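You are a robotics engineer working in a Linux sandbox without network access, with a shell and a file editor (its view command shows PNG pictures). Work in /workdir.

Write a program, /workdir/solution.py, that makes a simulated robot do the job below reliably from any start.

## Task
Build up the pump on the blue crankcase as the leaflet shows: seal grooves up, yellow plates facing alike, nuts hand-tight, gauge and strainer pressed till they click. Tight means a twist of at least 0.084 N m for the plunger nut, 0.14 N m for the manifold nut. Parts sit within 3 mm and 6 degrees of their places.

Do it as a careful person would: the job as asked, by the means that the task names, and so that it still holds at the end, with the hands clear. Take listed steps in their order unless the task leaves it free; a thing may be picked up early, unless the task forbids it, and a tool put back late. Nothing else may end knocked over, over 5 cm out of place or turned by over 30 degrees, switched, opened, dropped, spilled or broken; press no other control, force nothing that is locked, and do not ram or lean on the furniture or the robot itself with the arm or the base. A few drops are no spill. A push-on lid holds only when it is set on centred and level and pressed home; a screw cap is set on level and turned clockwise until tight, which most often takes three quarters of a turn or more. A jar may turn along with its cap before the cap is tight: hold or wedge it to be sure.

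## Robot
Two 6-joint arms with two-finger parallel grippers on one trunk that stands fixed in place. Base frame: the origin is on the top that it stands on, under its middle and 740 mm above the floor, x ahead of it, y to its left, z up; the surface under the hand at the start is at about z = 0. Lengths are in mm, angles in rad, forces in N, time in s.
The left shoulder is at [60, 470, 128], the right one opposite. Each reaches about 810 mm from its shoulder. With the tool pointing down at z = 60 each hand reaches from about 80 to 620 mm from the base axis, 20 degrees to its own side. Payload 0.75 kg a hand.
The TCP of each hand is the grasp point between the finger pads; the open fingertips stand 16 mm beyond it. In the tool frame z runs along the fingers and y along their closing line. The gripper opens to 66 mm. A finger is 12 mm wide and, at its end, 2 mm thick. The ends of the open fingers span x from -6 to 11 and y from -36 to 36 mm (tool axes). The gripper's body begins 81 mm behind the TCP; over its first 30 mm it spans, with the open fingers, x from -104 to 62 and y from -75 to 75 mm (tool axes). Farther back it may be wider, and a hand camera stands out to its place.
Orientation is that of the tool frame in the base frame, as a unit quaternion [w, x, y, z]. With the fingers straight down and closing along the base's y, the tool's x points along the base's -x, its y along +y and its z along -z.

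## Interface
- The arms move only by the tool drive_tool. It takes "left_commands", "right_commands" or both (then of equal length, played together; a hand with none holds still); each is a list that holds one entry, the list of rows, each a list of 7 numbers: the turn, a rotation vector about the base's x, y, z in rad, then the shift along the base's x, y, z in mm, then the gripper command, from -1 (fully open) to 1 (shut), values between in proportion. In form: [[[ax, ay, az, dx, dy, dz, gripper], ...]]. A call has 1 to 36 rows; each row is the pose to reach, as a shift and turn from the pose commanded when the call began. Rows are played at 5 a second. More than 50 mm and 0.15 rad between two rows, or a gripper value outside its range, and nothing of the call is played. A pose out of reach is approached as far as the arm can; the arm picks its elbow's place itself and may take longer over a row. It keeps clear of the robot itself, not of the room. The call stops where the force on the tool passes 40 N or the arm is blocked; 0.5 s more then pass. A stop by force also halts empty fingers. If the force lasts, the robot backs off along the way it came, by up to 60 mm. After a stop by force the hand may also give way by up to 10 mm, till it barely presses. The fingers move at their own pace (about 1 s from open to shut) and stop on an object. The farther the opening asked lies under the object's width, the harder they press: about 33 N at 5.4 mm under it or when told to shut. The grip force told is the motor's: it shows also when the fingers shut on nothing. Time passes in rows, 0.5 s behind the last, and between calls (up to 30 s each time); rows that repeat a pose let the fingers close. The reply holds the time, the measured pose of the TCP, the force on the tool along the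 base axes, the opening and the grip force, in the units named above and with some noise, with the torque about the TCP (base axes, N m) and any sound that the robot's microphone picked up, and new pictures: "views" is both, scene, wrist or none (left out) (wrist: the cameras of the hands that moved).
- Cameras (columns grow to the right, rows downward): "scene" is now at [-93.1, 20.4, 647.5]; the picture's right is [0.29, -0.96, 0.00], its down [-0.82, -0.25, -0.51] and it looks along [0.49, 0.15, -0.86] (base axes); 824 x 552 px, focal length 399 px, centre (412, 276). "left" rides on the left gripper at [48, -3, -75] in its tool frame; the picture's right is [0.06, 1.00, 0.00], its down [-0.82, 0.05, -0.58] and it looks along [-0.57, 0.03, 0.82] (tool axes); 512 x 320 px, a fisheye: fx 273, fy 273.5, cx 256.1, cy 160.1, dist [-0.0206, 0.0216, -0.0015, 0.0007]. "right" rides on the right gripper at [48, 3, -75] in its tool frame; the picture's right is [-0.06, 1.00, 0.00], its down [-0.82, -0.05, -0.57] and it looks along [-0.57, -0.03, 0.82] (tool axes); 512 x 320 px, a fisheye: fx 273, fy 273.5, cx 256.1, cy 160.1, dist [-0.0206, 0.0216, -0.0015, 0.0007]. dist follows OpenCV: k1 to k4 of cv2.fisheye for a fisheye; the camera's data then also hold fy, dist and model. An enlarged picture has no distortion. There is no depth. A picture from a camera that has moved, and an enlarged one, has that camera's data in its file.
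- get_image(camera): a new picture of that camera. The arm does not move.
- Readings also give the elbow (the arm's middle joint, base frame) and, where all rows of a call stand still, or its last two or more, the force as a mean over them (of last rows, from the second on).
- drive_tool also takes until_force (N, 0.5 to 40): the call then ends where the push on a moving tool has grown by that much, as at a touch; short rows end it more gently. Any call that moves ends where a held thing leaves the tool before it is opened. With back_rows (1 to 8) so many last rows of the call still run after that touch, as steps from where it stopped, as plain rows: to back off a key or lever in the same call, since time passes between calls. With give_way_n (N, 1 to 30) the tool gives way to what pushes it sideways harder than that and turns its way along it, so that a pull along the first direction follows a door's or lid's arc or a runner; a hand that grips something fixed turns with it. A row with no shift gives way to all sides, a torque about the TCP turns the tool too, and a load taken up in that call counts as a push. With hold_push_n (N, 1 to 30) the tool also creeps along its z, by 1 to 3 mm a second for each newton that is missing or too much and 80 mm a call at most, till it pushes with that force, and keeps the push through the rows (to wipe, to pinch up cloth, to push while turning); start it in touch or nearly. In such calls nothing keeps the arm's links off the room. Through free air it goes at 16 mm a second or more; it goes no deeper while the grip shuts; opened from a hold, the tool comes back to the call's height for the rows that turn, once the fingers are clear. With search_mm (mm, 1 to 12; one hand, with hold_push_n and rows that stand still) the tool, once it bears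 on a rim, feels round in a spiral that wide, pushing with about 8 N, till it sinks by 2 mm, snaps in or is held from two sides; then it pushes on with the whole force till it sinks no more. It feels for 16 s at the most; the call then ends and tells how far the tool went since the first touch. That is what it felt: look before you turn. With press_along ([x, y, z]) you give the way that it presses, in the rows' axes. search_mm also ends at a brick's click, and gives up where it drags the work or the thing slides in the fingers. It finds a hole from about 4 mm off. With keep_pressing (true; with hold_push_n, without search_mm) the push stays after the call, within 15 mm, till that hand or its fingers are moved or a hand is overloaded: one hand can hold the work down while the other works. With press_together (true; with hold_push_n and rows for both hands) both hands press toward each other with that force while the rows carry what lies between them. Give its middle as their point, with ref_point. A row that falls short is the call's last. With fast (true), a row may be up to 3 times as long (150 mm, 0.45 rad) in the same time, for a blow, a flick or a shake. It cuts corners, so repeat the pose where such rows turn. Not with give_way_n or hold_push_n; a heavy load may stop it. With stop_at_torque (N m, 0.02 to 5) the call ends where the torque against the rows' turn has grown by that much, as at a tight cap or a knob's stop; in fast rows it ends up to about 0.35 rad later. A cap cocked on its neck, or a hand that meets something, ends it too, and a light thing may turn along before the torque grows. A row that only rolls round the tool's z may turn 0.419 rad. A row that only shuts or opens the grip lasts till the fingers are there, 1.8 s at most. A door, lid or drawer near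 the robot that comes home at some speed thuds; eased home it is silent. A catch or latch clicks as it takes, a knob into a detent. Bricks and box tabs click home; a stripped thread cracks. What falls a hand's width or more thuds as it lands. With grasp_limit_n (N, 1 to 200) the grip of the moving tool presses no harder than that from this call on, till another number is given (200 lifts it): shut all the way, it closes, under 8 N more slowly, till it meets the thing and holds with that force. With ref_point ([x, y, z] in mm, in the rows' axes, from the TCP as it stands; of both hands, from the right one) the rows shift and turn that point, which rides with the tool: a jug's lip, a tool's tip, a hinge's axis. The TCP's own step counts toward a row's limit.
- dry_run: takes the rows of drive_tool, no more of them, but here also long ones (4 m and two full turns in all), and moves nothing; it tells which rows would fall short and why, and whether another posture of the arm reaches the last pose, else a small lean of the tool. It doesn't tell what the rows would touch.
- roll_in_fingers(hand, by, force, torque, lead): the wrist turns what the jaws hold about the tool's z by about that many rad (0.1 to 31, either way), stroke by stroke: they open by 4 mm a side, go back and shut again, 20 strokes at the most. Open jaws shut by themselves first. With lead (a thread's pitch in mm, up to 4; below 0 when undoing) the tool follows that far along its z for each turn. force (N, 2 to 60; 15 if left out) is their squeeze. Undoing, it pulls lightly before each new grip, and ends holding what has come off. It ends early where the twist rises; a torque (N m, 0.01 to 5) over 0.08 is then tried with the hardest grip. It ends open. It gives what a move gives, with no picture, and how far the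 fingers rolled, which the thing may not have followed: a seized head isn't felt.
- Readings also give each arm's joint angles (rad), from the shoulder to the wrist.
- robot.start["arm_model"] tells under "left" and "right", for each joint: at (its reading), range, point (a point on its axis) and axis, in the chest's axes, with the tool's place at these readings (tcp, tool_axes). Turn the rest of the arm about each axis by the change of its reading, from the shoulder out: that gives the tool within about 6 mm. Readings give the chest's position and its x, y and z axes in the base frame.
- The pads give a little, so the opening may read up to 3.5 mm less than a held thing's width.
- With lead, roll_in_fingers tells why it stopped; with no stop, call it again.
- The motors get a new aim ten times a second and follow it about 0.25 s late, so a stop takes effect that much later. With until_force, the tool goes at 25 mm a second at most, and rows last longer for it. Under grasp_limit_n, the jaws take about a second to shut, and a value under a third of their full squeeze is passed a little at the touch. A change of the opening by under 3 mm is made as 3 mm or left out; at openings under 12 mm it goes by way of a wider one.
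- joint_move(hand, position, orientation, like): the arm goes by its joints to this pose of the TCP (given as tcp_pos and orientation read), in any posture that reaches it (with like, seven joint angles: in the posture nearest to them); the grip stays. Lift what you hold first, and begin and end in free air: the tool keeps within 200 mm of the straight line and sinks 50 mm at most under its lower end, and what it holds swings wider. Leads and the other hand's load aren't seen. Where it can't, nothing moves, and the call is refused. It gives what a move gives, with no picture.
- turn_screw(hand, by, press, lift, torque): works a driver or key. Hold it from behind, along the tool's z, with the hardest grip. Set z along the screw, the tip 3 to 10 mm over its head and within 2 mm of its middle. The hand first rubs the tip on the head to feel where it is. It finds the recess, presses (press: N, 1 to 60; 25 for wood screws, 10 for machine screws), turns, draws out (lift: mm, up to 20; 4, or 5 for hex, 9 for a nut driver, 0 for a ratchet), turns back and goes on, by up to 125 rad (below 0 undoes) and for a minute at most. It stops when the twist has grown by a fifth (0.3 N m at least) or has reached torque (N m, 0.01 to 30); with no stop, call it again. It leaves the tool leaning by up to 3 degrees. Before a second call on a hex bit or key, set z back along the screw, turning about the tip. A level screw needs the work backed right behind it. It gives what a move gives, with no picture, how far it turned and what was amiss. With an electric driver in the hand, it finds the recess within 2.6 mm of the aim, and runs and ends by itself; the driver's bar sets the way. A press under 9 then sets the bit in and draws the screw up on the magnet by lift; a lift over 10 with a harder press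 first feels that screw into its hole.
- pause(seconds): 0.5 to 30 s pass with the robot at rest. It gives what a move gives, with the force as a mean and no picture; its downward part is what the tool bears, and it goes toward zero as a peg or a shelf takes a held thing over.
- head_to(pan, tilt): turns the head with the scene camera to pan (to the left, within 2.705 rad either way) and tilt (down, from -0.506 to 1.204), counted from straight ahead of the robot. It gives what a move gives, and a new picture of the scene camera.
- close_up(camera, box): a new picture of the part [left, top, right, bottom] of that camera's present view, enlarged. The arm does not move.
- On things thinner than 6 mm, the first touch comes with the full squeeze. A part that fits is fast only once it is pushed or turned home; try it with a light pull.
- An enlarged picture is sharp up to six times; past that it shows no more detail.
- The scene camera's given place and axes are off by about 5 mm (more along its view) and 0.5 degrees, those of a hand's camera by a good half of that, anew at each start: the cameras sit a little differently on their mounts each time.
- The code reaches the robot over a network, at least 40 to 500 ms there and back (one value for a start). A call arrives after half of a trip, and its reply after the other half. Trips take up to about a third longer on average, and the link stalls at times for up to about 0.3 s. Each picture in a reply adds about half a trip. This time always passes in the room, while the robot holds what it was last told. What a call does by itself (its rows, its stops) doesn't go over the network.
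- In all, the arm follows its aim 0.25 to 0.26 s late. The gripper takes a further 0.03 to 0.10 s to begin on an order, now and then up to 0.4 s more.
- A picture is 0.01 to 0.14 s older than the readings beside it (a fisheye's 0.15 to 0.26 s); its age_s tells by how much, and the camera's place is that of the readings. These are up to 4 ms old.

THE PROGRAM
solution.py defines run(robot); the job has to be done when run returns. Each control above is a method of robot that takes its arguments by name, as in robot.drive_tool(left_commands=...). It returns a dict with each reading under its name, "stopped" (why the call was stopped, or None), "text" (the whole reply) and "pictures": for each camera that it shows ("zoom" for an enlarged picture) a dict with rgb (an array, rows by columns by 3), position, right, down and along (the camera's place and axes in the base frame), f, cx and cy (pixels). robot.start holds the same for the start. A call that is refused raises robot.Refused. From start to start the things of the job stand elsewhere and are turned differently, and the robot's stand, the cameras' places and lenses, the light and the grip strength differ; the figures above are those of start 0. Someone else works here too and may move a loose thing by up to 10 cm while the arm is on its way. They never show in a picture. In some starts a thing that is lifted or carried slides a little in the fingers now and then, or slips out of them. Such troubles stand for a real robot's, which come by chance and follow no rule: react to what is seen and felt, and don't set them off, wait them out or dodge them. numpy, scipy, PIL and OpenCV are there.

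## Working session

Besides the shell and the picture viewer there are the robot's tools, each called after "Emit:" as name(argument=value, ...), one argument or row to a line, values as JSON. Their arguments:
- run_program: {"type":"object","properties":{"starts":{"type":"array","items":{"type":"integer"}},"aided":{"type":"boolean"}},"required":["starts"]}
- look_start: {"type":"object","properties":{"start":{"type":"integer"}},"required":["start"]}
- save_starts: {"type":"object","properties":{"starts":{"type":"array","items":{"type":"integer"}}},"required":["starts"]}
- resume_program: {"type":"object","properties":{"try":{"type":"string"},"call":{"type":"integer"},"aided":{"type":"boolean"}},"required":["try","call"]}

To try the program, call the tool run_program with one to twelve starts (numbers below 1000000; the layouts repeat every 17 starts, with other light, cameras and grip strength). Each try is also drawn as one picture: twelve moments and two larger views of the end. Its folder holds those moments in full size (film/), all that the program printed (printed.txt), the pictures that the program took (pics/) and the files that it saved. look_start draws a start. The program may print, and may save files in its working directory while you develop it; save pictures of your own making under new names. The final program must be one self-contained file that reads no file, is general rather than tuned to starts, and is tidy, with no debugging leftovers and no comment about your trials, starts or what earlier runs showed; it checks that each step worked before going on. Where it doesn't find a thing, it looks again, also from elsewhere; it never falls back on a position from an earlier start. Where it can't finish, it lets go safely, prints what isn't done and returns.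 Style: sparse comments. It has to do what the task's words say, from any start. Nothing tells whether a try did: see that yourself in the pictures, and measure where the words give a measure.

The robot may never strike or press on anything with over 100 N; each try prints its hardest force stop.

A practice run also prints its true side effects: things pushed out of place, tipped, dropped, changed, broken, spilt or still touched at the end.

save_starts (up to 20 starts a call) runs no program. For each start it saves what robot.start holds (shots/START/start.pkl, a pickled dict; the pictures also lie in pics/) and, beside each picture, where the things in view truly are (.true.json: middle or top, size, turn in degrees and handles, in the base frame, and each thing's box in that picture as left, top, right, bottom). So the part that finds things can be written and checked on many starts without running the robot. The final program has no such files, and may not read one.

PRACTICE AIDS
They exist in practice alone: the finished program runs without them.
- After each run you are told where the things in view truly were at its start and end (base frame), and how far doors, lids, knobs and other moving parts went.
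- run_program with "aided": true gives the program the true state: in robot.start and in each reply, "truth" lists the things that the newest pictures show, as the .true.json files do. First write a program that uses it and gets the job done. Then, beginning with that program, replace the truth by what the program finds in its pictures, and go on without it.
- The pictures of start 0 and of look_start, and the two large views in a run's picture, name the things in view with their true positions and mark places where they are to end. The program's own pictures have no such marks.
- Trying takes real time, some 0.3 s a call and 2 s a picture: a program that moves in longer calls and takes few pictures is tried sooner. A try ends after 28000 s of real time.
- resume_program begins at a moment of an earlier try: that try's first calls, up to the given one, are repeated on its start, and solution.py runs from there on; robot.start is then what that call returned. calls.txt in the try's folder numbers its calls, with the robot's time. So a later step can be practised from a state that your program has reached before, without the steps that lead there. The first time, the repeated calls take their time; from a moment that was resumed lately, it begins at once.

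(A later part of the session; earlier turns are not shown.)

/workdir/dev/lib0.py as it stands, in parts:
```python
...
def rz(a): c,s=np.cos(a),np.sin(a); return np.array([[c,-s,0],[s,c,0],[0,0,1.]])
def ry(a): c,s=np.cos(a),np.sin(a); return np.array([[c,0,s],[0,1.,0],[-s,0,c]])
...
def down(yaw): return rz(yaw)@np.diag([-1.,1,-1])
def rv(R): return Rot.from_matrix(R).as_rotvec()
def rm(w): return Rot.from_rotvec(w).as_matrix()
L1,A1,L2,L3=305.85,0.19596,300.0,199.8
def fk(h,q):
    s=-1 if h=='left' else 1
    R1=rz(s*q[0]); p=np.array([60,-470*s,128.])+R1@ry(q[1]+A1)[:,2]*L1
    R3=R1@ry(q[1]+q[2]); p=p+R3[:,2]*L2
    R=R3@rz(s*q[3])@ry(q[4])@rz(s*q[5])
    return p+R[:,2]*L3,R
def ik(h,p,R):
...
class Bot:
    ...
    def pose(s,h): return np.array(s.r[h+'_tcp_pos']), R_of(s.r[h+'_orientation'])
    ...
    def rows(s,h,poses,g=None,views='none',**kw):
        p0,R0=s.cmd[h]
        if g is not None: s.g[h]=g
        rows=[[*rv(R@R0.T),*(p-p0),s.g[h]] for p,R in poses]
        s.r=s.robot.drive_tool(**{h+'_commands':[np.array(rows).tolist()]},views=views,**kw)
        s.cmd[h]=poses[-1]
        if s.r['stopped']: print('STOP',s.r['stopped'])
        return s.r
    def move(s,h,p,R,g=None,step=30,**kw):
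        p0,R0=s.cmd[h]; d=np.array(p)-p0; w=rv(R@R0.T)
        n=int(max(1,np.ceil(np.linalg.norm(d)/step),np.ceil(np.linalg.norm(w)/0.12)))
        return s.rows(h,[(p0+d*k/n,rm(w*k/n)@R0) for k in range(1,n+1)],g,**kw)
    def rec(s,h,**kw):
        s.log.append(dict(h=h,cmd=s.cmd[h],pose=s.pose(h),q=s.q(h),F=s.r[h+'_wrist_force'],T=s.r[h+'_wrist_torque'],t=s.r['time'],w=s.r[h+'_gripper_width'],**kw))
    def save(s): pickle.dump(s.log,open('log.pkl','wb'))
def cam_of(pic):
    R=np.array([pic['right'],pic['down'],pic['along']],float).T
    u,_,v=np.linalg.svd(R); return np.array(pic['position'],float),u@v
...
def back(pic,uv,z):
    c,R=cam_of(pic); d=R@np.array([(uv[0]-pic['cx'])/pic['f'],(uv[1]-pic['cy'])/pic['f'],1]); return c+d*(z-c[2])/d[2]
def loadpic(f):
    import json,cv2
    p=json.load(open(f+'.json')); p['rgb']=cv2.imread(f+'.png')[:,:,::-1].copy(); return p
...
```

View /workdir/tmp/o.png

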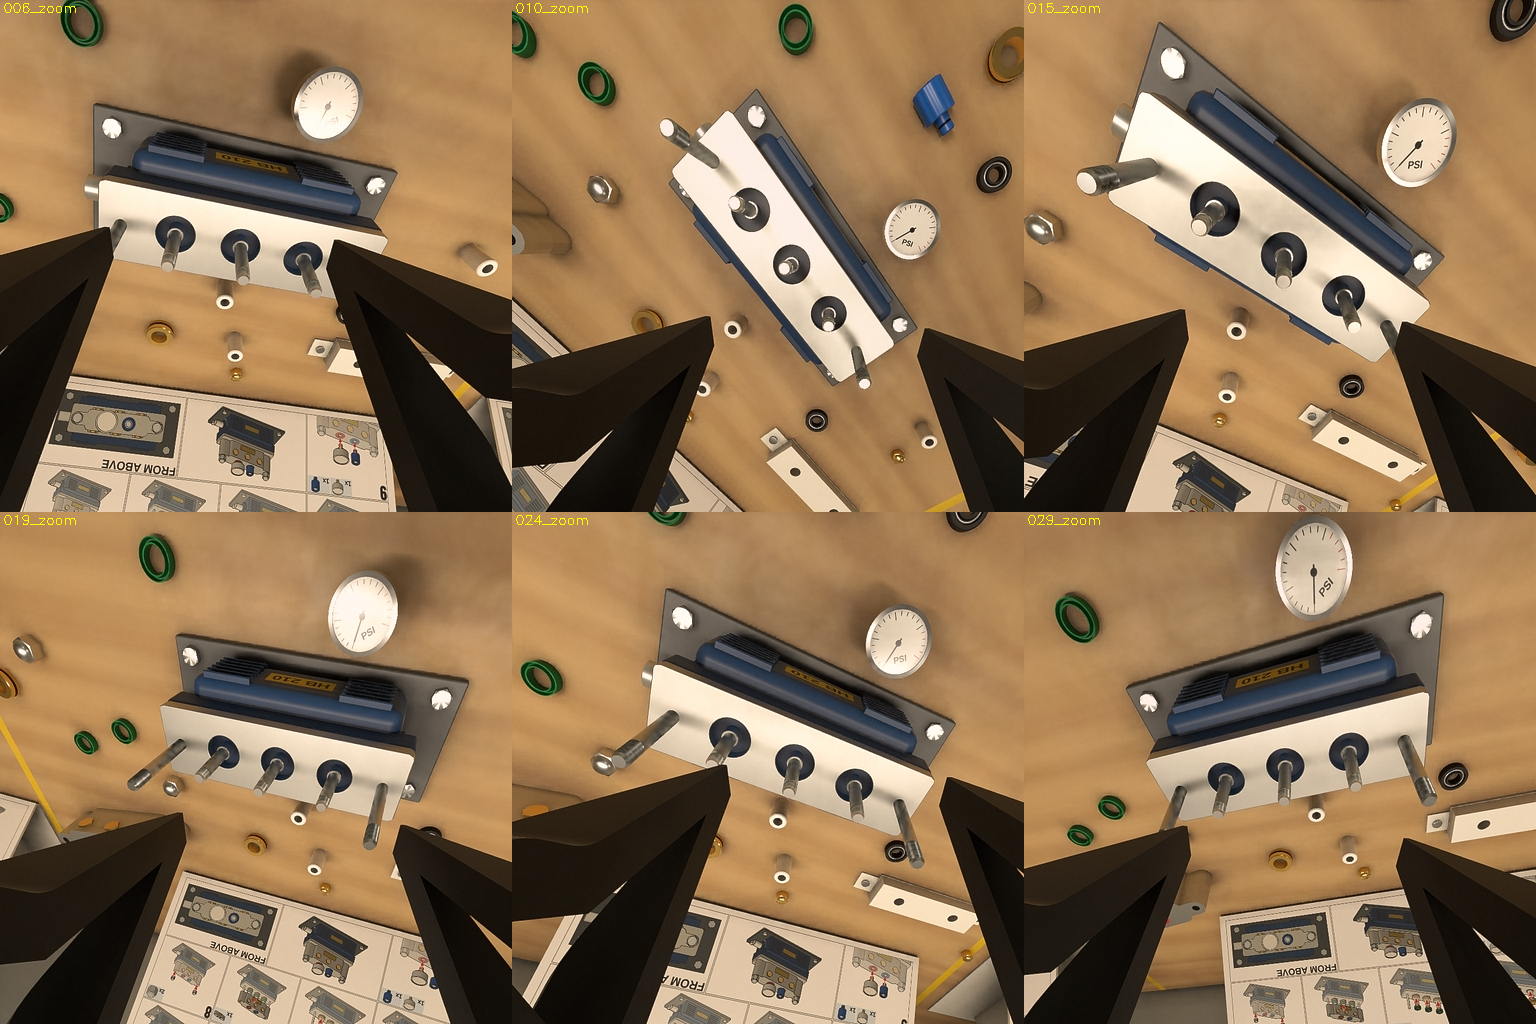

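```bash
cd /workdir; cat > dev/vis0.py <<'EOF'
import cv2
from scipy.optimize import least_squares
def circle(c,r,n=24):
    a=(np.arange(n)+.5)*2*np.pi/n; u=np.c_[np.cos(a),np.sin(a),0*a]
    return np.asarray(c,float)+r*u, np.c_[-u[:,1],u[:,0],0*a]
def line(a,b,n):
    a,b=np.asarray(a,float),np.asarray(b,float); t=(np.arange(n)[:,None]+.5)/n
    return a+(b-a)*t, np.tile((b-a)/np.linalg.norm(b-a),(n,1))
def rect(c,lx,ly,r,n=16):
    x,y,z=c; a,b=lx/2,ly/2; m=max(4,int(n*ly/lx)); k=max(4,int(n*lx/ly)) if lx<ly else n
    nx,ny=(n,m) if lx>ly else (max(4,int(n*lx/ly)),n)
    return [line([x-a+r,y-b,z],[x+a-r,y-b,z],nx),line([x+a,y-b+r,z],[x+a,y+b-r,z],ny),line([x+a-r,y+b,z],[x-a+r,y+b,z],nx),line([x-a,y+b-r,z],[x-a,y-b+r,z],ny)]
def join(cs): return np.vstack([c[0] for c in cs]),np.vstack([c[1] for c in cs])
def sample(img,uv): return cv2.remap(img,uv[...,0].astype(np.float32),uv[...,1].astype(np.float32),cv2.INTER_LINEAR,borderMode=cv2.BORDER_REPLICATE)
def pj(pic,X): return pic['f']*X[...,:2]/X[...,2:]+[pic['cx']-.5,pic['cy']-.5]
def normals(pic,X,T):
    uv=pj(pic,X); d=pj(pic,X+.01*T)-uv; d/=np.linalg.norm(d,axis=1,keepdims=True)+1e-12
    return uv,np.c_[-d[:,1],d[:,0]]
def hidden_cyl(P,eye,c,r,z0,z1):
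    d=eye-P; o=P[:,:2]-c; a=(d[:,:2]**2).sum(1)+1e-9; b=(o*d[:,:2]).sum(1); D=b*b-a*((o**2).sum(1)-r*r); s=np.sqrt(np.maximum(D,0))
    ta,tb=(z0-P[:,2])/d[:,2],(z1-P[:,2])/d[:,2]
    lo=np.maximum.reduce([(-b-s)/a,np.minimum(ta,tb),0*a+.004]); hi=np.minimum.reduce([(-b+s)/a,np.maximum(ta,tb),0*a+1])
    return (D>0)&(hi>lo)
def hidden_box(P,eye,lo,hi):
    d=eye-P+1e-9; a,b=(np.array(lo)-P)/d,(np.array(hi)-P)/d
    return np.minimum(np.maximum(a,b).min(1),1)>np.maximum(np.minimum(a,b).max(1),.004)
def feat(pic):
    if 'im' not in pic: pic['im']=cv2.GaussianBlur(np.sqrt(pic['rgb'].astype(np.float32)/255),(0,0),.7)
    return pic['im']
def peaks(pic,uv,n,rng):
    s=np.arange(-rng-1,rng+1.01,.5); t=np.c_[n[:,1],-n[:,0]]; im=feat(pic)
    pr=sum(sample(im,uv[:,None]+s[None,:,None]*n[:,None]+k*t[:,None]) for k in (-1.5,0,1.5))/3
    g=np.linalg.norm(pr[:,2:]-pr[:,:-2],axis=2); s=s[1:-1]
    pk=(g[:,1:-1]>g[:,2:])&(g[:,1:-1]>=g[:,:-2])
    sc=np.where(pk,np.minimum(g[:,1:-1],.12)*np.exp(-.5*(s[1:-1]/(rng*.8))**2),0); i=sc.argmax(1)+1; k=np.arange(len(i))
    a,b,c=g[k,i-1],g[k,i],g[k,i+1]; off=s[i]+.25*(a-c)/np.minimum(a-2*b+c,-1e-6)
    H,W=im.shape[:2]; ok=(sc.max(1)>0)&(b>.02)&(uv[:,0]>3)&(uv[:,0]<W-3)&(uv[:,1]>3)&(uv[:,1]<H-3)
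    return off,np.where(ok,np.minimum(b/.08,1),0)
def shift_search(pic,uv,n,rad,k=2):
    im=feat(pic); im=cv2.resize(im,None,fx=1/k,fy=1/k,interpolation=cv2.INTER_AREA); im=cv2.GaussianBlur(im,(0,0),.8)
    gx,gy=cv2.Sobel(im,-1,1,0)/8,cv2.Sobel(im,-1,0,1)/8; a,b,c=(gx*gx).sum(2),(gx*gy).sum(2),(gy*gy).sum(2); m=a+c+.02**2
    C,S=cv2.GaussianBlur((a-c)/m,(0,0),1),cv2.GaussianBlur(2*b/m,(0,0),1); r=int(rad/k); pad=2*r+2
    C,S=np.pad(C,pad),np.pad(S,pad); acc=np.zeros((2*r+1,2*r+1),np.float32)
    for (u,v),(x,y) in zip(np.round((uv+.5)/k-.5).astype(int)+pad-r,n):
        if 0<=u<C.shape[1]-2*r-1 and 0<=v<C.shape[0]-2*r-1: acc+=(x*x-y*y)*C[v:v+2*r+1,u:u+2*r+1]+2*x*y*S[v:v+2*r+1,u:u+2*r+1]
    j,i=np.unravel_index(acc.argmax(),acc.shape); return np.array([i-r,j-r])*k,acc.max()/len(uv)
def draw(pic,uv,w=None,k=1):
    im=cv2.resize(pic['rgb'][:,:,::-1],None,fx=k,fy=k,interpolation=cv2.INTER_CUBIC)
    for i,p in enumerate(uv):
        if np.abs(p).max()<5000: cv2.circle(im,(int((p[0]+.5)*k*16-8),int((p[1]+.5)*k*16-8)),14,(0,255,0) if w is None or w[i]>.3 else (0,0,255),-1,cv2.LINE_AA,4)
    return im
EOF
cat > tmp/ba1.py <<'EOF'
exec(open('dev/lib0.py').read()); exec(open('dev/vis0.py').read())
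p=loadpic('runs/002_start0/pics/010_zoom')
print([back(p,uv,80) for uv in [(160,205),(612,325),(645,207),(198,97)]])
G=dict(zt=80,px=50,py=185,rb=12.5,zr=118,rr=3.3,zs=144,rs=3.5,ys=76,bx=98,by=226,zb=6)
def model(G,eye):
    cs=rect([0,0,G['zt']],G['px'],G['py'],6,24)+rect([0,0,G['zb']],G['bx'],G['by'],4,16)
    for y in (-42,0,42): cs+=[circle([0,y,G['zt']],G['rb'],24),circle([0,y,G['zr']],G['rr'],12)]
    for y in (-1,1): cs+=[circle([0,y*G['ys'],G['zs']],G['rs'],12)]
    return join(cs)
def vis(G,P,eye):
    h=hidden_box(P,eye,[-G['px']/2+.5,-G['py']/2+.5,0],[G['px']/2-.5,G['py']/2-.5,G['zt']-.5])|hidden_box(P,eye,[-42,-85,0],[42,85,58])|hidden_box(P,eye,[-10,-115,25],[10,0,50])
    for y in (-42,0,42): h|=hidden_cyl(P,eye,[0,y],5,0,G['zr']-.5)
    for y in (-1,1): h|=hidden_cyl(P,eye,[0,y*G['ys']],5,0,G['zs']-.5)
    return ~h
L=pickle.load(open('runs/005_start0/log.pkl','rb'))[:36]
C=np.array([280.5,160.5,0]); poses=[]
def fit(pic,c,R,G,rs):
    for rng in rs:
        P,T=model(G,c); v=vis(G,P,c); uv,n=normals(pic,(P-c)@R,T@R); off,w=peaks(pic,uv,n,rng); w=w*v
        dark=sample(cv2.GaussianBlur(pic['rgb'].max(2),(0,0),3),uv[None])[0]<45; w*=~dark
        tg=(uv*n).sum(1)+off
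        f=lambda x: w*((pj(pic,(P-c-x[:3])@(rm(x[3:]/100)@R))*n).sum(1)-tg)
        s=least_squares(f,np.zeros(6),loss='cauchy',f_scale=max(.4,rng/5)); c=c+s.x[:3]; R=rm(s.x[3:]/100)@R
    return c,R,n,tg,w*(np.abs(s.fun)<1.5),np.sqrt(np.median(s.fun[w>.3]**2))
ims=[]
for l in L:
    pic=l['pic']; c,R=cam_of(pic); c=c-C
    P,T=model(G,c); v=vis(G,P,c)&(P[:,2]>50); uv,n=normals(pic,(P-c)@R,T@R); d,sc=shift_search(pic,uv[v],n[v],70)
    X=(np.array([0,0,80])-c)@R; c=c-R@np.r_[d*X[2]/pic['f'],0]
    c,R,n,tg,w,e=fit(pic,c,R,G,[12,8,6,4,3]); poses.append([c,R,n,tg,w]); print(d,'%.2f %.2f'%(sc,e),int((w>.3).sum()),end=' | ')
keys=list(G)
for it in range(4):
    def f(x):
        g=dict(zip(keys,x[:len(keys)])); g['zt']=80; P,_=model(g,None); out=[]
        for l,(c,R,n,tg,w),y in zip(L,poses,x[len(keys):].reshape(-1,6)):
            out.append(w*((pj(l['pic'],(P-c-y[:3])@(rm(y[3:]/100)@R))*n).sum(1)-tg))
        return np.concatenate(out)
    N=len(poses[0][3]); from scipy.sparse import lil_matrix
    S=lil_matrix((N*len(L),len(keys)+6*len(L))); S[:,:len(keys)]=1
    for i in range(len(L)): S[i*N:(i+1)*N,len(keys)+6*i:len(keys)+6*i+6]=1
    s=least_squares(f,np.r_[[G[k] for k in keys],np.zeros(6*len(L))],jac_sparsity=S,loss='cauchy',f_scale=.5,max_nfev=20)
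    G=dict(zip(keys,s.x)); G['zt']=80; print('\n',{k:round(float(v),2) for k,v in G.items()})
    for i,(l,y) in enumerate(zip(L,s.x[len(keys):].reshape(-1,6))):
        c,R=poses[i][:2]; c,R,n,tg,w,e=fit(l['pic'],c+y[:3],rm(y[3:]/100)@R,G,[8,5,3] if it<2 else [3,2]); poses[i]=[c,R,n,tg,w]
for l,(c,R,n,tg,w) in zip(L,poses):
    c0,R0=cam_of(l['pic']); print(l['q'],c+C-c0,np.degrees(rv(R@R0.T)),np.degrees(R0.T@rv(R@R0.T)),int((w>.3).sum()))
    P,_=model(G,c); ims.append(draw(l['pic'],pj(l['pic'],(P-c)@R),w))
pickle.dump((G,poses),open('tmp/ba1.pkl','wb'))
cv2.imwrite('tmp/o.png',np.vstack([np.hstack(ims[:3]),np.hstack(ims[3:6])]))
EOF
time python3 tmp/ba1.py
```

```text
[array([253.43, 247.28,  80.  ]), array([252.04,  71.18,  80.  ]), array([305.93,  72.52,  80.  ]), array([305.59, 252.28,  80.  ])]
[0 2] 0.53 0.27 156 | [ 4 -6] 0.71 0.48 182 | [2 0] 0.64 0.51 169 | [ 2 -2] 0.52 0.34 171 | [2 0] 0.59 0.42 162 | [0 4] 0.56 0.39 169 | [-2  0] 0.57 0.48 160 | [0 4] 0.61 0.35 182 | [2 0] 0.58 0.41 170 | [-4  2] 0.44 0.32 177 | [-4  4] 0.50 0.36 169 | [0 4] 0.55 0.36 169 | [0 0] 0.60 0.39 175 | [-2  0] 0.53 0.33 166 | [4 0] 0.63 0.45 178 | [-6  2] 0.55 0.39 189 | [6 2] 0.62 0.39 180 | [10 -4] 0.62 0.46 179 | [-4  2] 0.48 0.36 146 | [-4  4] 0.48 0.33 184 | [2 0] 0.59 0.40 177 | [ 0 -2] 0.53 0.34 152 | [4 0] 0.61 0.40 181 | [-2 -4] 0.48 0.34 148 | [-2 10] 0.46 0.38 190 | [-2 12] 0.42 0.33 169 | [14  6] 0.58 0.54 170 | [12  6] 0.61 0.51 177 | [12  8] 0.60 0.43 174 | [10 10] 0.57 0.40 163 | [ 2 12] 0.54 0.43 183 | [ 2 10] 0.60 0.35 173 | [10 12] 0.56 0.59 179 | [10  6] 0.55 0.40 163 | [2 6] 0.54 0.41 167 | [4 6] 0.54 0.32 166 | 
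 {'zt': 80.0, 'px': 50.79, 'py': 184.98, 'rb': 12.5, 'zr': 118.37, 'rr': 3.1, 'zs': 143.59, 'rs': 3.33, 'ys': 75.93, 'bx': 98.18, 'by': 225.85, 'zb': 6.07}

 {'zt': 80.0, 'px': 50.98, 'py': 184.95, 'rb': 12.53, 'zr': 118.61, 'rr': 3.0, 'zs': 143.46, 'rs': 3.17, 'ys': 75.96, 'bx': 98.22, 'by': 225.93, 'zb': 6.23}

 {'zt': 80.0, 'px': 51.05, 'py': 184.93, 'rb': 12.55, 'zr': 118.73, 'rr': 2.96, 'zs': 143.43, 'rs': 3.04, 'ys': 76.04, 'bx': 98.27, 'by': 226.07, 'zb': 6.47}

 {'zt': 80.0, 'px': 51.09, 'py': 184.94, 'rb': 12.55, 'zr': 118.77, 'rr': 2.93, 'zs': 143.41, 'rs': 2.95, 'ys': 76.12, 'bx': 98.37, 'by': 226.23, 'zb': 6.75}
[ 1.1   0.07  1.57 -0.01  1.5   1.25] [-4.29  2.98  1.26] [-0.86 -0.72 -0.28] [-0.53 -0.97 -0.35] 162
[ 0.81 -0.06  1.64  0.2   1.5   1.65] [-0.56  4.4   2.88] [-1.01 -1.17 -0.16] [ 0.08 -1.49 -0.46] 193
[ 0.98  0.09  1.57 -0.02  1.5   1.51] [-3.21  2.6   1.13] [-0.97 -1.12 -0.32] [-0.4  -1.34 -0.59] 178
[ 1.04 -0.39  1.99 -0.05  1.2   1.1 ] [-4.04  7.48  1.55] [-1.64 -0.88 -0.61] [-0.55 -1.76 -0.67] 183
[ 1.06 -0.01  1.65 -0.02  1.52  1.41] [-3.59  3.02  1.56] [-1.09 -0.81 -0.39] [-0.33 -1.3  -0.46] 178
[ 1.15 -0.15  1.76 -0.21  1.38  0.89] [-5.46  7.71  0.15] [-1.67 -0.74 -0.72] [-1.1  -1.49 -0.64] 178
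[ 1.02  0.04  1.61 -0.02  1.5   0.9 ] [-3.72  5.67  1.05] [-1.23 -0.77 -0.41] [-0.85 -1.19 -0.36] 167
[ 1.09  0.14  1.43 -0.11  1.82  0.23] [-4.99 10.09 -0.91] [-1.74 -0.93 -0.72] [-1.99 -0.65  0.14] 194
[ 1.02  0.19  1.42 -0.01  1.55  1.75] [-2.16  1.42  0.87] [-0.72 -0.85 -0.27] [-0.09 -1.05 -0.43] 174
[ 1.03 -0.4   2.07 -0.02  1.1  -0.01] [-4.27 10.68 -0.38] [-1.61 -1.19 -0.47] [-2.   -0.32  0.35] 186
[ 1.02 -0.06  1.74 -0.    1.46  0.23] [-4.14  9.84 -0.46] [-1.72 -0.95 -0.54] [-1.86 -0.83  0.07] 184
[ 1.15  0.    1.53 -0.18  1.64 -0.07] [-4.1  11.93 -0.89] [-1.9  -0.76 -0.74] [-2.14 -0.28  0.26] 185
[ 1.03 -0.04  1.57 -0.02  1.63  1.14] [-3.93  5.18  1.27] [-1.25 -0.8  -0.43] [-0.59 -1.35 -0.46] 182
[ 1.   -0.18  1.74 -0.04  1.41  0.59] [-3.88  9.01  0.36] [-1.68 -0.87 -0.49] [-1.36 -1.33 -0.46] 171
[ 1.02  0.04  1.57 -0.02  1.55  1.64] [-2.14  2.53  1.93] [-1.02 -0.72 -0.39] [ 0.07 -1.24 -0.43] 191
[ 0.87 -0.04  1.58  0.13  1.68  0.14] [-5.12 10.65 -1.3 ] [-1.62 -1.6  -0.35] [-2.2  -0.55  0.39] 193
[ 1.06  0.07  1.42 -0.01  1.68  2.37] [0.53 0.85 1.26] [-0.75 -0.68 -0.22] [ 0.6  -0.79 -0.31] 188
[0.67 0.15 1.35 0.32 1.68 2.2 ] [5.9  5.3  1.24] [-0.92 -0.4  -0.09] [ 0.86 -0.52  0.1 ] 187
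[ 0.92 -0.02  1.7  -0.01  1.47  0.45] [-3.28  8.22  0.01] [-1.57 -0.83 -0.43] [-1.4  -1.14 -0.29] 154
[ 0.94 -0.2   1.75  0.    1.52 -0.38] [-4.52 11.57 -0.98] [-1.5  -1.64 -0.45] [-1.94  0.6   1.02] 193
[ 1.02  0.18  1.39 -0.02  1.6   1.64] [-3.02  2.22  1.45] [-0.92 -0.97 -0.28] [-0.17 -1.23 -0.56] 180
[ 1.   -0.18  1.83  0.05  1.32  0.94] [-3.95  7.83  1.64] [-1.65 -0.93 -0.49] [-0.84 -1.69 -0.52] 166
[ 1.    0.17  1.37 -0.02  1.62  1.86] [-1.31  0.9   0.31] [-0.57 -0.75 -0.28] [-0.01 -0.92 -0.34] 188
[ 0.86 -0.18  1.92  0.14  1.27  0.64] [-2.51  8.07  1.07] [-1.5  -1.02 -0.37] [-1.11 -1.45 -0.3 ] 156
[ 0.83 -0.01  1.56  0.02  1.61 -1.39] [ 1.19 14.23 -1.16] [-1.97 -1.06 -0.24] [-1.05  1.44  1.37] 192
[ 0.66 -0.24  1.92  0.26  1.27 -1.73] [ 2.69 14.33 -0.79] [-1.51 -1.28  0.07] [-0.35  1.38  1.38] 186
[ 0.84  0.08  1.55  0.16  1.52 -3.05] [7.07 7.35 1.69] [-1.39 -0.28 -0.19] [1.05 0.5  0.83] 181
[ 0.84  0.08  1.51  0.16  1.56 -3.05] [6.74 7.33 1.75] [-1.34 -0.36 -0.21] [1.09 0.41 0.79] 184
[ 0.84  0.09  1.44  0.15  1.63 -3.06] [6.97 7.27 1.86] [-1.39 -0.34 -0.2 ] [1.12 0.44 0.81] 186
[ 0.96  0.34  1.24  0.01  1.81 -2.66] [6.38 7.1  0.14] [-1.5  -0.01 -0.33] [0.67 0.72 1.17] 166
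[ 1.04  0.06  1.47 -0.04  1.49 -1.29] [ 0.44 12.58  1.05] [-1.65 -0.8  -0.36] [-0.79  1.21  1.19] 196
[ 1.2   0.81  0.43 -0.29  2.19 -0.5 ] [-5.63 10.97 -1.84] [-1.11 -0.9  -0.69] [-1.23  0.69  0.72] 177
[ 0.95  0.    1.6   0.13  1.48 -2.48] [5.51 9.68 2.52] [-1.62 -0.57 -0.2 ] [0.87 0.97 1.15] 191
[ 0.92  0.24  1.29  0.18  1.76 -3.05] [ 5.27  4.71 -0.27] [-0.92 -0.45 -0.24] [ 0.92 -0.03  0.52] 165
[ 1.22  0.05  1.64 -0.28  1.59 -0.15] [-4.8  11.37 -1.02] [-1.92 -0.73 -0.94] [-2.2   0.09  0.45] 177
[ 1.28  0.56  0.95 -0.33  2.19  0.57] [-6.61  6.03 -3.66] [-0.95 -0.64 -0.62] [-1.23 -0.36 -0.21] 179
real	0m20.673s
user	0m19.827s
sys	0m1.843s
```

View /workdir/tmp/o.png

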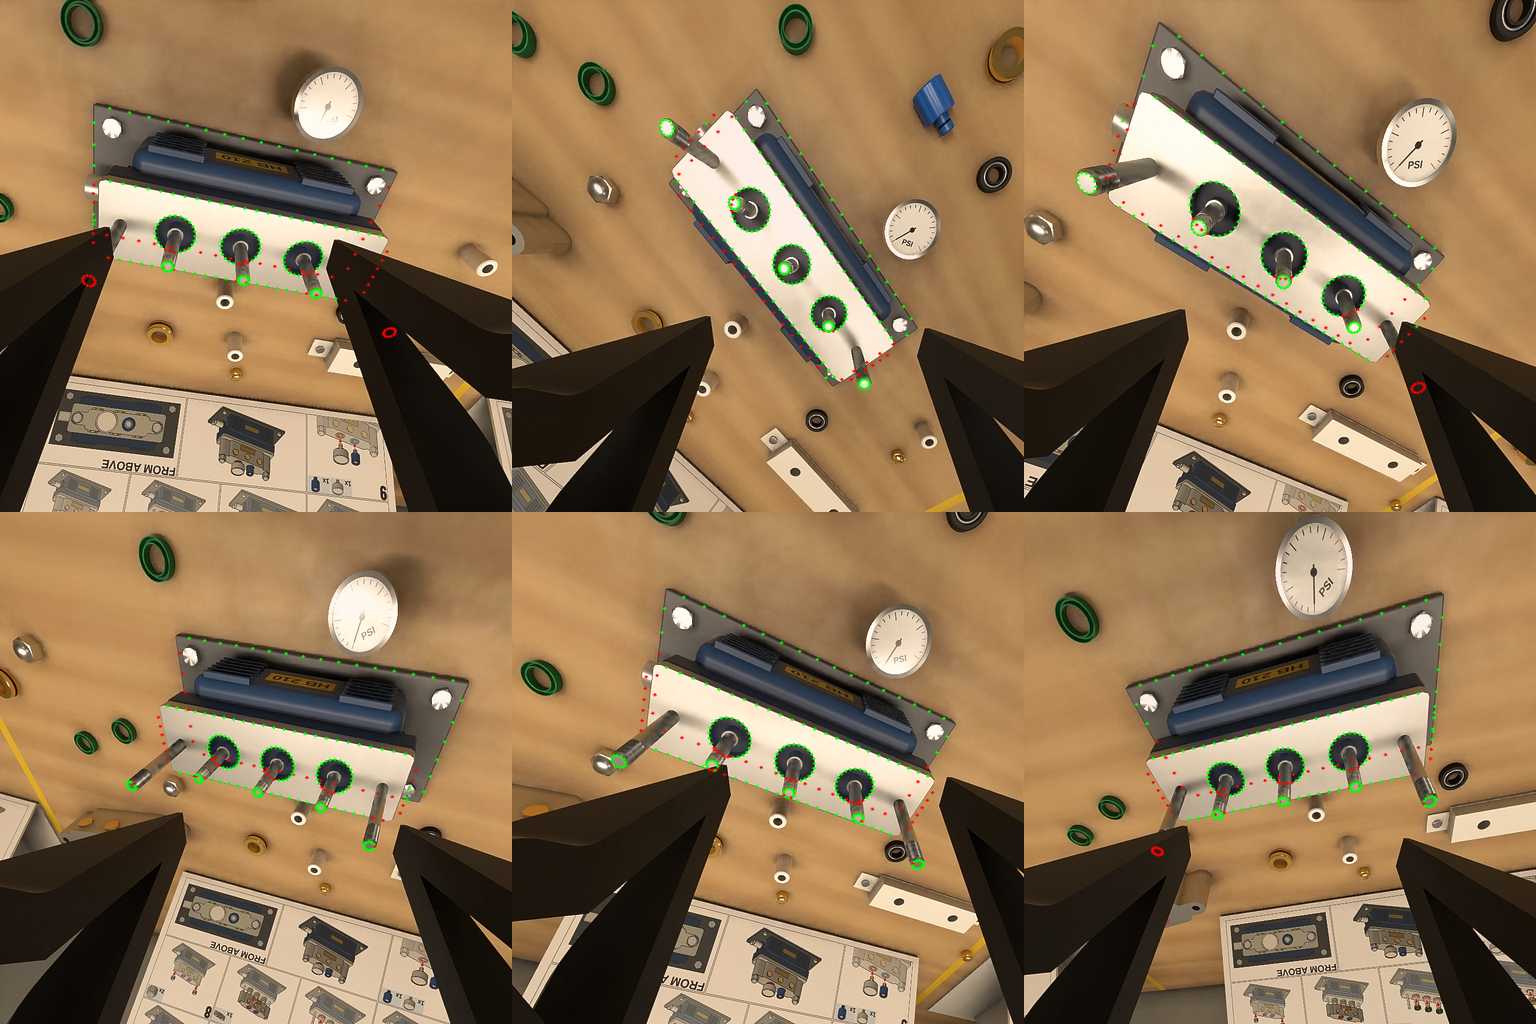

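```bash
cd /workdir; cat > tmp/kin1.py <<'EOF'
exec(open('dev/lib0.py').read()); exec(open('dev/vis0.py').read())
L=pickle.load(open('runs/005_start0/log.pkl','rb'))[:36]
G,poses=pickle.load(open('tmp/ba1.pkl','rb'))
ts=[];Rs=[]
for l in L:
    c,R=cam_of(l['pic']); p,Rt=l['pose']; ts.append(Rt.T@(c-p)); Rs.append(Rt.T@R)
Rm=Rot.from_matrix(Rs).mean().as_matrix(); tm=np.mean(ts,0); np.set_printoptions(precision=4); print(tm,np.std(ts,0),Rm.T); np.set_printoptions(precision=2)
Q=[]
for l in L:
    c,R=cam_of(l['pic']); Rt=R@Rm.T; Q.append(ik('left',c-Rt@tm,Rt))
Q=np.array(Q); print('q diff',np.std([q-l['q'] for q,l in zip(Q,L)],0)*1000)
def grav(q):
    s=-1; a=q[1]+A1; b=q[1]+q[2]; R=ry(b)@rz(s*q[3])@ry(q[4]); z=R[:,2]
    m1,m2,m3=.8*.2+2.2*.306,.9*.17+1.1*.3,1.0*.09
    ax4=ry(b)[:,2]*s; ax5=(ry(b)@rz(s*q[3]))[:,1]; g=np.array([0,0,-9.81]); t=np.cross(m3*z,g)
    t3=t[1]+9.81*m2*np.sin(b); return np.array([0,t3+9.81*m1*np.sin(a),t3,t@ax4,t@ax5,0])
lag=np.array([ (ik('left',*l['cmd']) if ik('left',*l['cmd']) is not None else l['q'])-l['q'] for l in L]); lag-=np.median(lag[:25],0)
def res(x,mode,idx):
    out=[]
    for i in idx:
        q=Q[i]; (c,R,*_)=poses[i]
        dq=x[:6]/100+(x[16:22]/100*grav(q) if mode>0 else 0)
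        if mode>1: dq=dq+x[22:28]/100*np.tanh(lag[i]/.003)
        p,Rt=fk('left',q+dq); c1=p+Rt@(tm+x[6:9]); R1=Rt@Rm@rm(x[9:12]/100)
        Rc=rz(x[15]/100); cw=Rc@c+[280.5,160.5,0]+x[12:15]; Rw=Rc@R
        X=np.array([0,0,90]); a=(X-c)@R; b=(Rc@X+[280.5,160.5,0]+x[12:15]-c1)@R1
        out.append(np.r_[(a-b),rv(Rw@R1.T)*57.3*2])
    return np.array(out)
sig=np.r_[[3]*6,[3]*3,[.5]*3,8,8,3,1,[1]*6,[1]*6]
for mode,idx in ((0,range(36)),(1,range(36)),(1,range(26)),(2,range(26))):
    s=least_squares(lambda x:np.r_[res(x,mode,idx).ravel()/.3,x/sig],np.zeros(28),loss='soft_l1')
    r=res(s.x,mode,idx); print(mode,'rms',r.std(0),'\n off',s.x[:6],'cam',s.x[6:12],'C',s.x[12:16],'flex',s.x[16:22],'play',s.x[22:])
print(r)
EOF
time python3 tmp/kin1.py
```

```text
[ 47.554   -2.8207 -74.9688] [0.2374 0.2758 0.137 ] [[ 0.0594  0.9982  0.0009]
 [-0.8168  0.0491 -0.5748]
 [-0.5738  0.0334  0.8183]]
q diff [0.83 1.01 1.4  1.23 1.37 1.04]
0 rms [0.15 0.27 0.38 0.57 0.43 0.27] 
 off [ 0.43  0.34 -1.45  0.19 -1.73  0.02] cam [ 4.33 -2.8  -2.33 -0.46  0.3   0.23] C [  1.05 -12.44   4.23   0.24] flex [0. 0. 0. 0. 0. 0.] play [0. 0. 0. 0. 0. 0.]
1 rms [0.13 0.3  0.37 0.51 0.42 0.26] 
 off [ 0.48 -0.02  0.49  0.19 -1.75  0.09] cam [ 4.29 -2.76 -4.47 -0.44  0.29  0.22] C [  0.33 -11.67   6.47   0.27] flex [ 0.    0.01 -0.34 -0.36 -0.59  0.  ] play [0. 0. 0. 0. 0. 0.]
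1 rms [0.14 0.28 0.35 0.54 0.43 0.25] 
 off [ 0.55 -0.57  0.61  0.14 -1.97  0.12] cam [ 4.23 -2.48 -3.44 -0.4   0.19  0.16] C [ -0.26 -10.86   5.     0.27] flex [-0.    0.04 -0.25  0.38 -0.35  0.  ] play [0. 0. 0. 0. 0. 0.]
2 rms [0.15 0.23 0.37 0.53 0.44 0.23] 
 off [ 0.49 -0.6   1.26  0.16 -2.05  0.07] cam [ 4.4  -2.52 -3.25 -0.39  0.18  0.15] C [ -0.34 -10.8    4.64   0.27] flex [-0.    0.04 -0.36  0.44 -0.23 -0.  ] play [ 0.   -0.02  0.02  0.   -0.05  0.12]
[[ 0.01  0.01  0.42  0.95  0.24  0.25]
 [-0.01 -0.18  0.2  -0.18 -0.19 -0.02]
 [ 0.04 -0.1   0.11  0.34 -0.39  0.33]
 [ 0.13  0.23 -0.21 -0.42  0.23 -0.36]
 [ 0.42 -0.06  0.55  0.31  0.05  0.15]
 [-0.12 -0.28  0.19 -0.31  0.11 -0.11]
 [-0.21 -0.26  0.09  0.25  0.49 -0.09]
 [ 0.05  0.   -0.15 -0.44 -0.09 -0.27]
 [ 0.02 -0.07 -0.01  0.8  -0.12  0.17]
 [ 0.18  0.03  0.17  0.31 -0.25 -0.18]
 [ 0.32  0.19 -0.23 -0.37  0.21 -0.41]
 [-0.1   0.04 -0.15 -0.37  0.05 -0.27]
 [ 0.07 -0.17  0.45  0.    0.25  0.11]
 [-0.23 -0.07  0.02 -0.46  0.47 -0.05]
 [ 0.02 -0.1   0.45  0.32  0.24  0.06]
 [-0.07  0.49 -0.69 -0.56 -0.65 -0.14]
 [ 0.12  0.34  0.01  0.81 -0.16  0.44]
 [-0.12 -0.36 -0.32 -0.33  1.22  0.21]
 [ 0.02 -0.   -0.   -0.46  0.7   0.08]
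 [-0.15  0.19 -0.2   0.22 -1.07 -0.21]
 [-0.08 -0.28  0.29  0.48 -0.26  0.17]
 [ 0.   -0.05  0.29 -0.61  0.27 -0.26]
 [-0.11  0.18 -0.57  1.06  0.06  0.18]
 [ 0.07 -0.12  0.   -0.59  0.58 -0.28]
 [-0.    0.57 -1.05 -0.89 -0.08  0.14]
 [-0.05  0.35 -0.38 -0.47 -0.13  0.25]]
real	0m17.700s
user	0m17.773s
sys	0m0.108s
```

```bash
cd /workdir; cat > dev/e3.py <<'EOF'
B=np.array([6,11.5,6,2.5,3,6])*1e-3
def run(robot):
    b=Bot(robot); h='left'; rng=np.random.default_rng(0)
    b.move(h,[280,200,300],down(0))
    def qn(): return ik(h,*b.pose(h))
    def path(p,R,step,hold=0,tol=.0007):
        p0,R0=b.pose(h); q0=qn(); n=int(max(1,np.ceil(np.linalg.norm(p-p0)/step),np.ceil(np.linalg.norm(rv(R@R0.T))/.1)))
        qs=[ik(h,p0+(p-p0)*k/n,rm(rv(R@R0.T)*k/n)@R0) for k in range(1,n+1)]
        s=np.sign(qs[-1]-q0)*(np.abs(qs[-1]-q0)>tol)
        us=[q+s*B for q in qs]; us+=[us[-1]]*hold
        b.rows(h,[fk(h,u) for u in us]); q1=qn(); d=q1-q0; u=us[-1]
        b.rec(h,q0=q0,qt=qs[-1],u=u,q1=q1,s=s,target=p,step=step)
        mv=(np.abs(d)>.002)&(np.sign(d)==s)
        un=np.where(mv,u+.6*(q1+s*B-u),np.clip(u,q1-B,q1+B)); b.cmd[h]=fk(h,un)
        return b.pose(h)[0]-p
    def dither(p,R,amp):
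        qt=ik(h,p,R); us=[qt+B*a*sg for a,sg in zip(np.linspace(amp,.5,6),[1,-1]*3) for _ in range(2)]+[qt]
        b.rows(h,[fk(h,u) for u in us]); return b.pose(h)[0]-p
    for i in range(14):
        p=np.array([280,rng.uniform(0,200),200.]); R=down(rng.choice([-1.57,-1.0,0]))
        e=[path(p+[0,0,30]+rng.uniform(-30,30,3),R,25),path(p,R,8)]
        if i%2==0:
            for k in range(5): e.append(path(p,R,8))
        else:
            for k in range(2):
                e.append(dither(p,R,1.6)); c=b.cmd[h]; b.cmd[h]=(c[0]+e[-1],c[1])
        for k in range(1,4): e.append(path(p-[0,0,8*k],R,2))
        print(i,*[np.round(x,1) for x in e])
    b.save()
EOF
cat dev/lib0.py dev/e3.py > solution.py
```

```text
(no output)
```

Emit:
run_program(
  starts=[0],
)

```text
start 0: the program crashed; ended at 5 s after 2 calls; force stops 0; side effects: none; picture: runs/006_start0/film.png
truly, at the start (base frame, mm): oil seal middle [114.0, 195.0, 4.0], turned 106.0 degrees; ceramic plunger middle [358.0, 158.0, 15.0], turned -38.0 degrees; seal housing middle [74.0, 136.0, 6.0], turned 48.0 degrees; water seal middle [320.0, -45.0, 5.0], turned -178.0 degrees; oil seal middle [118.0, 340.0, 4.0], turned 164.0 degrees; ceramic plunger middle [278.0, 363.0, 15.0], turned -100.0 degrees; seal housing middle [430.0, 104.0, 6.0], turned -146.0 degrees; water seal middle [182.0, 28.0, 5.0], turned -80.0 degrees; oil seal middle [363.0, 287.0, 4.0], turned -81.0 degrees; ceramic plunger middle [422.0, 183.0, 15.0], turned 82.0 degrees; seal housing middle [294.0, -183.0, 6.0], turned 66.0 degrees; water seal middle [344.0, -103.0, 5.0], turned -30.0 degrees; pump manifold middle [453.0, -75.0, 26.0], turned 100.0 degrees; plunger nut middle [475.0, 198.0, 6.0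], turned 56.0 degrees; plunger nut middle [484.0, 466.0, 6.0], turned 72.0 degrees; plunger nut middle [317.0, 377.0, 6.0], turned -56.0 degrees
truly, at the end (base frame, mm): oil seal middle [114.0, 195.0, 4.0], turned 106.0 degrees; ceramic plunger middle [358.0, 158.0, 15.0], turned -38.0 degrees; seal housing middle [74.0, 136.0, 6.0], turned 48.0 degrees; water seal middle [320.0, -45.0, 5.0], turned -178.0 degrees; oil seal middle [118.0, 340.0, 4.0], turned 164.0 degrees; ceramic plunger middle [278.0, 363.0, 15.0], turned -100.0 degrees; seal housing middle [430.0, 104.0, 6.0], turned -146.0 degrees; water seal middle [182.0, 28.0, 5.0], turned -80.0 degrees; oil seal middle [363.0, 287.0, 4.0], turned -81.0 degrees; ceramic plunger middle [422.0, 183.0, 15.0], turned 82.0 degrees; seal housing middle [294.0, -183.0, 6.0], turned 66.0 degrees; water seal middle [344.0, -103.0, 5.0], turned -30.0 degrees; pump manifold middle [453.0, -75.0, 26.0], turned 100.0 degrees; plunger nut middle [475.0, 198.0, 6.0], turned 56.0 degrees; plunger nut middle [484.0, 466.0, 6.0], turned 72.0 degrees; plunger nut middle [317.0, 377.0, 6.0], turned -56.0 degrees
Traceback (most recent call last):
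  File "solution.py", line 92, in run
    e=[path(p+[0,0,30]+rng.uniform(-30,30,3),R,25),path(p,R,8)]
       ~~~~^^^^^^^^^^^^^^^^^^^^^^^^^^^^^^^^^^^^^^^
  File "solution.py", line 83, in path
    b.rec(h,q0=q0,qt=qs[-1],u=u,q1=q1,s=s,target=p,step=step)
    ~~~~~^^^^^^^^^^^^^^^^^^^^^^^^^^^^^^^^^^^^^^^^^^^^^^^^^^^^
TypeError: Bot.rec() got multiple values for argument 's'
```

```bash
cd /workdir; d=$(ls -d runs/* | tail -1); echo $d; cut -c1-300 $d/printed.txt | sed 's/  */ /g'
```

```text
runs/006_start0
Traceback (most recent call last):
 File "solution.py", line 92, in run
 e=[path(p+[0,0,30]+rng.uniform(-30,30,3),R,25),path(p,R,8)]
 ~~~~^^^^^^^^^^^^^^^^^^^^^^^^^^^^^^^^^^^^^^^
 File "solution.py", line 83, in path
 b.rec(h,q0=q0,qt=qs[-1],u=u,q1=q1,s=s,target=p,step=step)
 ~~~~~^^^^^^^^^^^^^^^^^^^^^^^^^^^^^^^^^^^^^^^^^^^^^^^^^^^^
TypeError: Bot.rec() got multiple values for argument 's'
```

```bash
cd /workdir; sed -i 's/q1=q1,s=s,/q1=q1,sg=s,/' dev/e3.py; cat dev/lib0.py dev/e3.py > solution.py
```

```text
(no output)
```

Emit:
run_program(
  starts=[0],
)

```text
start 0: the program ran to its end; ended at 187 s after 120 calls; force stops 0; side effects: none; picture: runs/007_start0/film.png
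truly, at the start (base frame, mm): oil seal middle [114.0, 195.0, 4.0], turned 106.0 degrees; ceramic plunger middle [358.0, 158.0, 15.0], turned -38.0 degrees; seal housing middle [74.0, 136.0, 6.0], turned 48.0 degrees; water seal middle [320.0, -45.0, 5.0], turned -178.0 degrees; oil seal middle [118.0, 340.0, 4.0], turned 164.0 degrees; ceramic plunger middle [278.0, 363.0, 15.0], turned -100.0 degrees; seal housing middle [430.0, 104.0, 6.0], turned -146.0 degrees; water seal middle [182.0, 28.0, 5.0], turned -80.0 degrees; oil seal middle [363.0, 287.0, 4.0], turned -81.0 degrees; ceramic plunger middle [422.0, 183.0, 15.0], turned 82.0 degrees; seal housing middle [294.0, -183.0, 6.0], turned 66.0 degrees; water seal middle [344.0, -103.0, 5.0], turned -30.0 degrees; pump manifold middle [453.0, -75.0, 26.0], turned 100.0 degrees; plunger nut middle [475.0, 198.0, 6.0], turned 56.0 degrees; plunger nut middle [484.0, 466.0, 6.0], turned 72.0 degrees; plunger nut middle [317.0, 377.0, 6.0], turned -56.0 degrees
truly, at the end (base frame, mm): oil seal middle [114.0, 195.0, 4.0], turned 106.0 degrees; ceramic plunger middle [358.0, 158.0, 15.0], turned -38.0 degrees; seal housing middle [74.0, 136.0, 6.0], turned 48.0 degrees; water seal middle [320.0, -45.0, 5.0], turned -178.0 degrees; oil seal middle [118.0, 340.0, 4.0], turned 164.0 degrees; ceramic plunger middle [278.0, 363.0, 15.0], turned -100.0 degrees; seal housing middle [430.0, 104.0, 6.0], turned -146.0 degrees; water seal middle [182.0, 28.0, 5.0], turned -80.0 degrees; oil seal middle [363.0, 287.0, 4.0], turned -81.0 degrees; ceramic plunger middle [422.0, 183.0, 15.0], turned 82.0 degrees; seal housing middle [294.0, -183.0, 6.0], turned 66.0 degrees; water seal middle [344.0, -103.0, 5.0], turned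 -30.0 degrees; pump manifold middle [453.0, -75.0, 26.0], turned 100.0 degrees; plunger nut middle [475.0, 198.0, 6.0], turned 56.0 degrees; plunger nut middle [484.0, 466.0, 6.0], turned 72.0 degrees; plunger nut middle [317.0, 377.0, 6.0], turned -56.0 degrees
0 [-1.  -0.1 -5. ] [ 0.4 -0.2 -0.6] [-0.4  1.6 -0.3] [ 0.  -0.9 -0.1] [ 0.6  1.1 -2.1] [-0.2  1.4 -1. ] [ 0.8 -0.5  0.3] [-0.3  0.2  0. ] [ 0.9 -0.2  0.7] [0.1 0.8 0.3]
1 [-0.6 -1.6  2.2] [-0.4  0.5  0. ] [ 0.2 -0.5 -0.5] [-0.7 -0.6  0.3] [-0.4  0.9  2.1] [ 0.8 -0.5 -0.3] [ 0.1 -0.1  0.8]
2 [0.8 1.2 0.9] [-1.3  1.8 -3.3] [0.1 0.6 0.4] [ 0.1 -0.1  0.6] [-0.1 -2.   0.8] [0.  0.3 0. ] [-0.1  0.6 -0.1] [ 0.3 -1.1 -1.7] [-0.1 -0.4  0.7] [ 0.   0.6 -1.8]
3 [-0.4  0.7  1.5] [-2.1 -0.7 -6. ] [ 1.4 -2.  -1.3] [ 0.8 -0.8  0.8] [-0.4  1.2  1.7] [-1.4  1.5 -2.6] [-0.9  0.2  0. ]
4 [ 0.7 -1.1 -4.2] [ 2.1  0.3 -0.4] [1.6 0.2 0.5] [ 0.4 -0.8 -0.4] [-1.2  1.1 -0.3] [-1.4 -0.1 -0.2] [ 1.5 -1.  -0.3] [-0.2 -0.  -1.2] [-0.4  0.4  2.3] [-0.1  1.4 -4.5]
5 [0.3 0.1 3.1] [ 0.  -1.   5.2] [ 0.8  1.1 -0.4] [ 0.1  0.9 -0.1] [-0.1 -0.   1.2] [-0.4  0.5  0.4] [ 0.2 -0.3 -0.9]
6 [-0.9 -1.4  4.1] [ 1.3 -0.8 -0.8] [-1.3  0.8  0.7] [-0.1 -1.4  0.1] [-0.7  0.4  1.3] [-0.1  0.  -1.5] [-1.8  0.5 -2.6] [ 1.2 -1.6  2.2] [ 0.3 -0.3  2.4] [ 1.  -1.3 -1.5]
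7 [-1.2 -0.8 -5.7] [ 0.7 -1.3 -1.2] [ 3.2 -0.  -2. ] [-1.3  1.4  1.2] [-1.3 -0.9  1.6] [-0.5  0.6  0.5] [-0.2  0.1 -2.5]
8 [ 0.1 -1.6  0.6] [-0.1  1.6  1.5] [-0.2  0.5  0.8] [-0.3  0.5  0.8] [-0.2  0.5 -1.5] [ 0.3 -0.4 -1.3] [ 1.3 -0.2  2.2] [ 0.  -1.8  1.3] [0.2 0.  0.8] [-0.1  0.8  0. ]
9 [ 0.   1.5 -4.5] [ 0.6 -0.6 -0.4] [0.5 1.1 1.3] [-0.9 -1.   2.3] [ 1.  -0.5 -2.3] [-0.5 -1.1  1.6] [-1.   0.8 -1.9]
10 [-1.  -1.   0.9] [1.  0.6 2.1] [0.9 1.  1.6] [-0.1  0.5  1.8] [ 0.8 -0.8 -2.1] [ 0.6  1.2 -2.2] [-0.5 -0.2 -0.1] [ 0.3 -0.1  0.9] [ 0.4 -0.4  0.4] [ 0.  -0.3  0.4]
11 [-0.3  1.5  0.4] [-0.8  1.6 -1.6] [ 1.1 -1.8 -0.5] [ 1.2 -2.  -0.2] [-1.8  2.   2.8] [-0.6  1.1 -0.9] [ 0.5 -0.3  0.9]
12 [-1.  -1.8 -2.2] [-1.2  0.1 -1.7] [ 0.5 -0.6  0.8] [1.3 0.1 0.8] [ 0.5 -0.2 -2.1] [-0.5  0.6 -2.6] [-0.1  0.5  0.1] [ 0.6 -0.8 -0.3] [ 0.1 -0.  -0.3] [-0.2  0.9 -0.9]
13 [-0.6 -1.  -2.1] [-0.6 -1.  -0.2] [-0.3 -0.5  1.6] [ 1.1  1.  -0.4] [ 0.4 -0.9  0.5] [-0.8 -0.6 -2.4] [ 0.9  1.2 -1. ]
```

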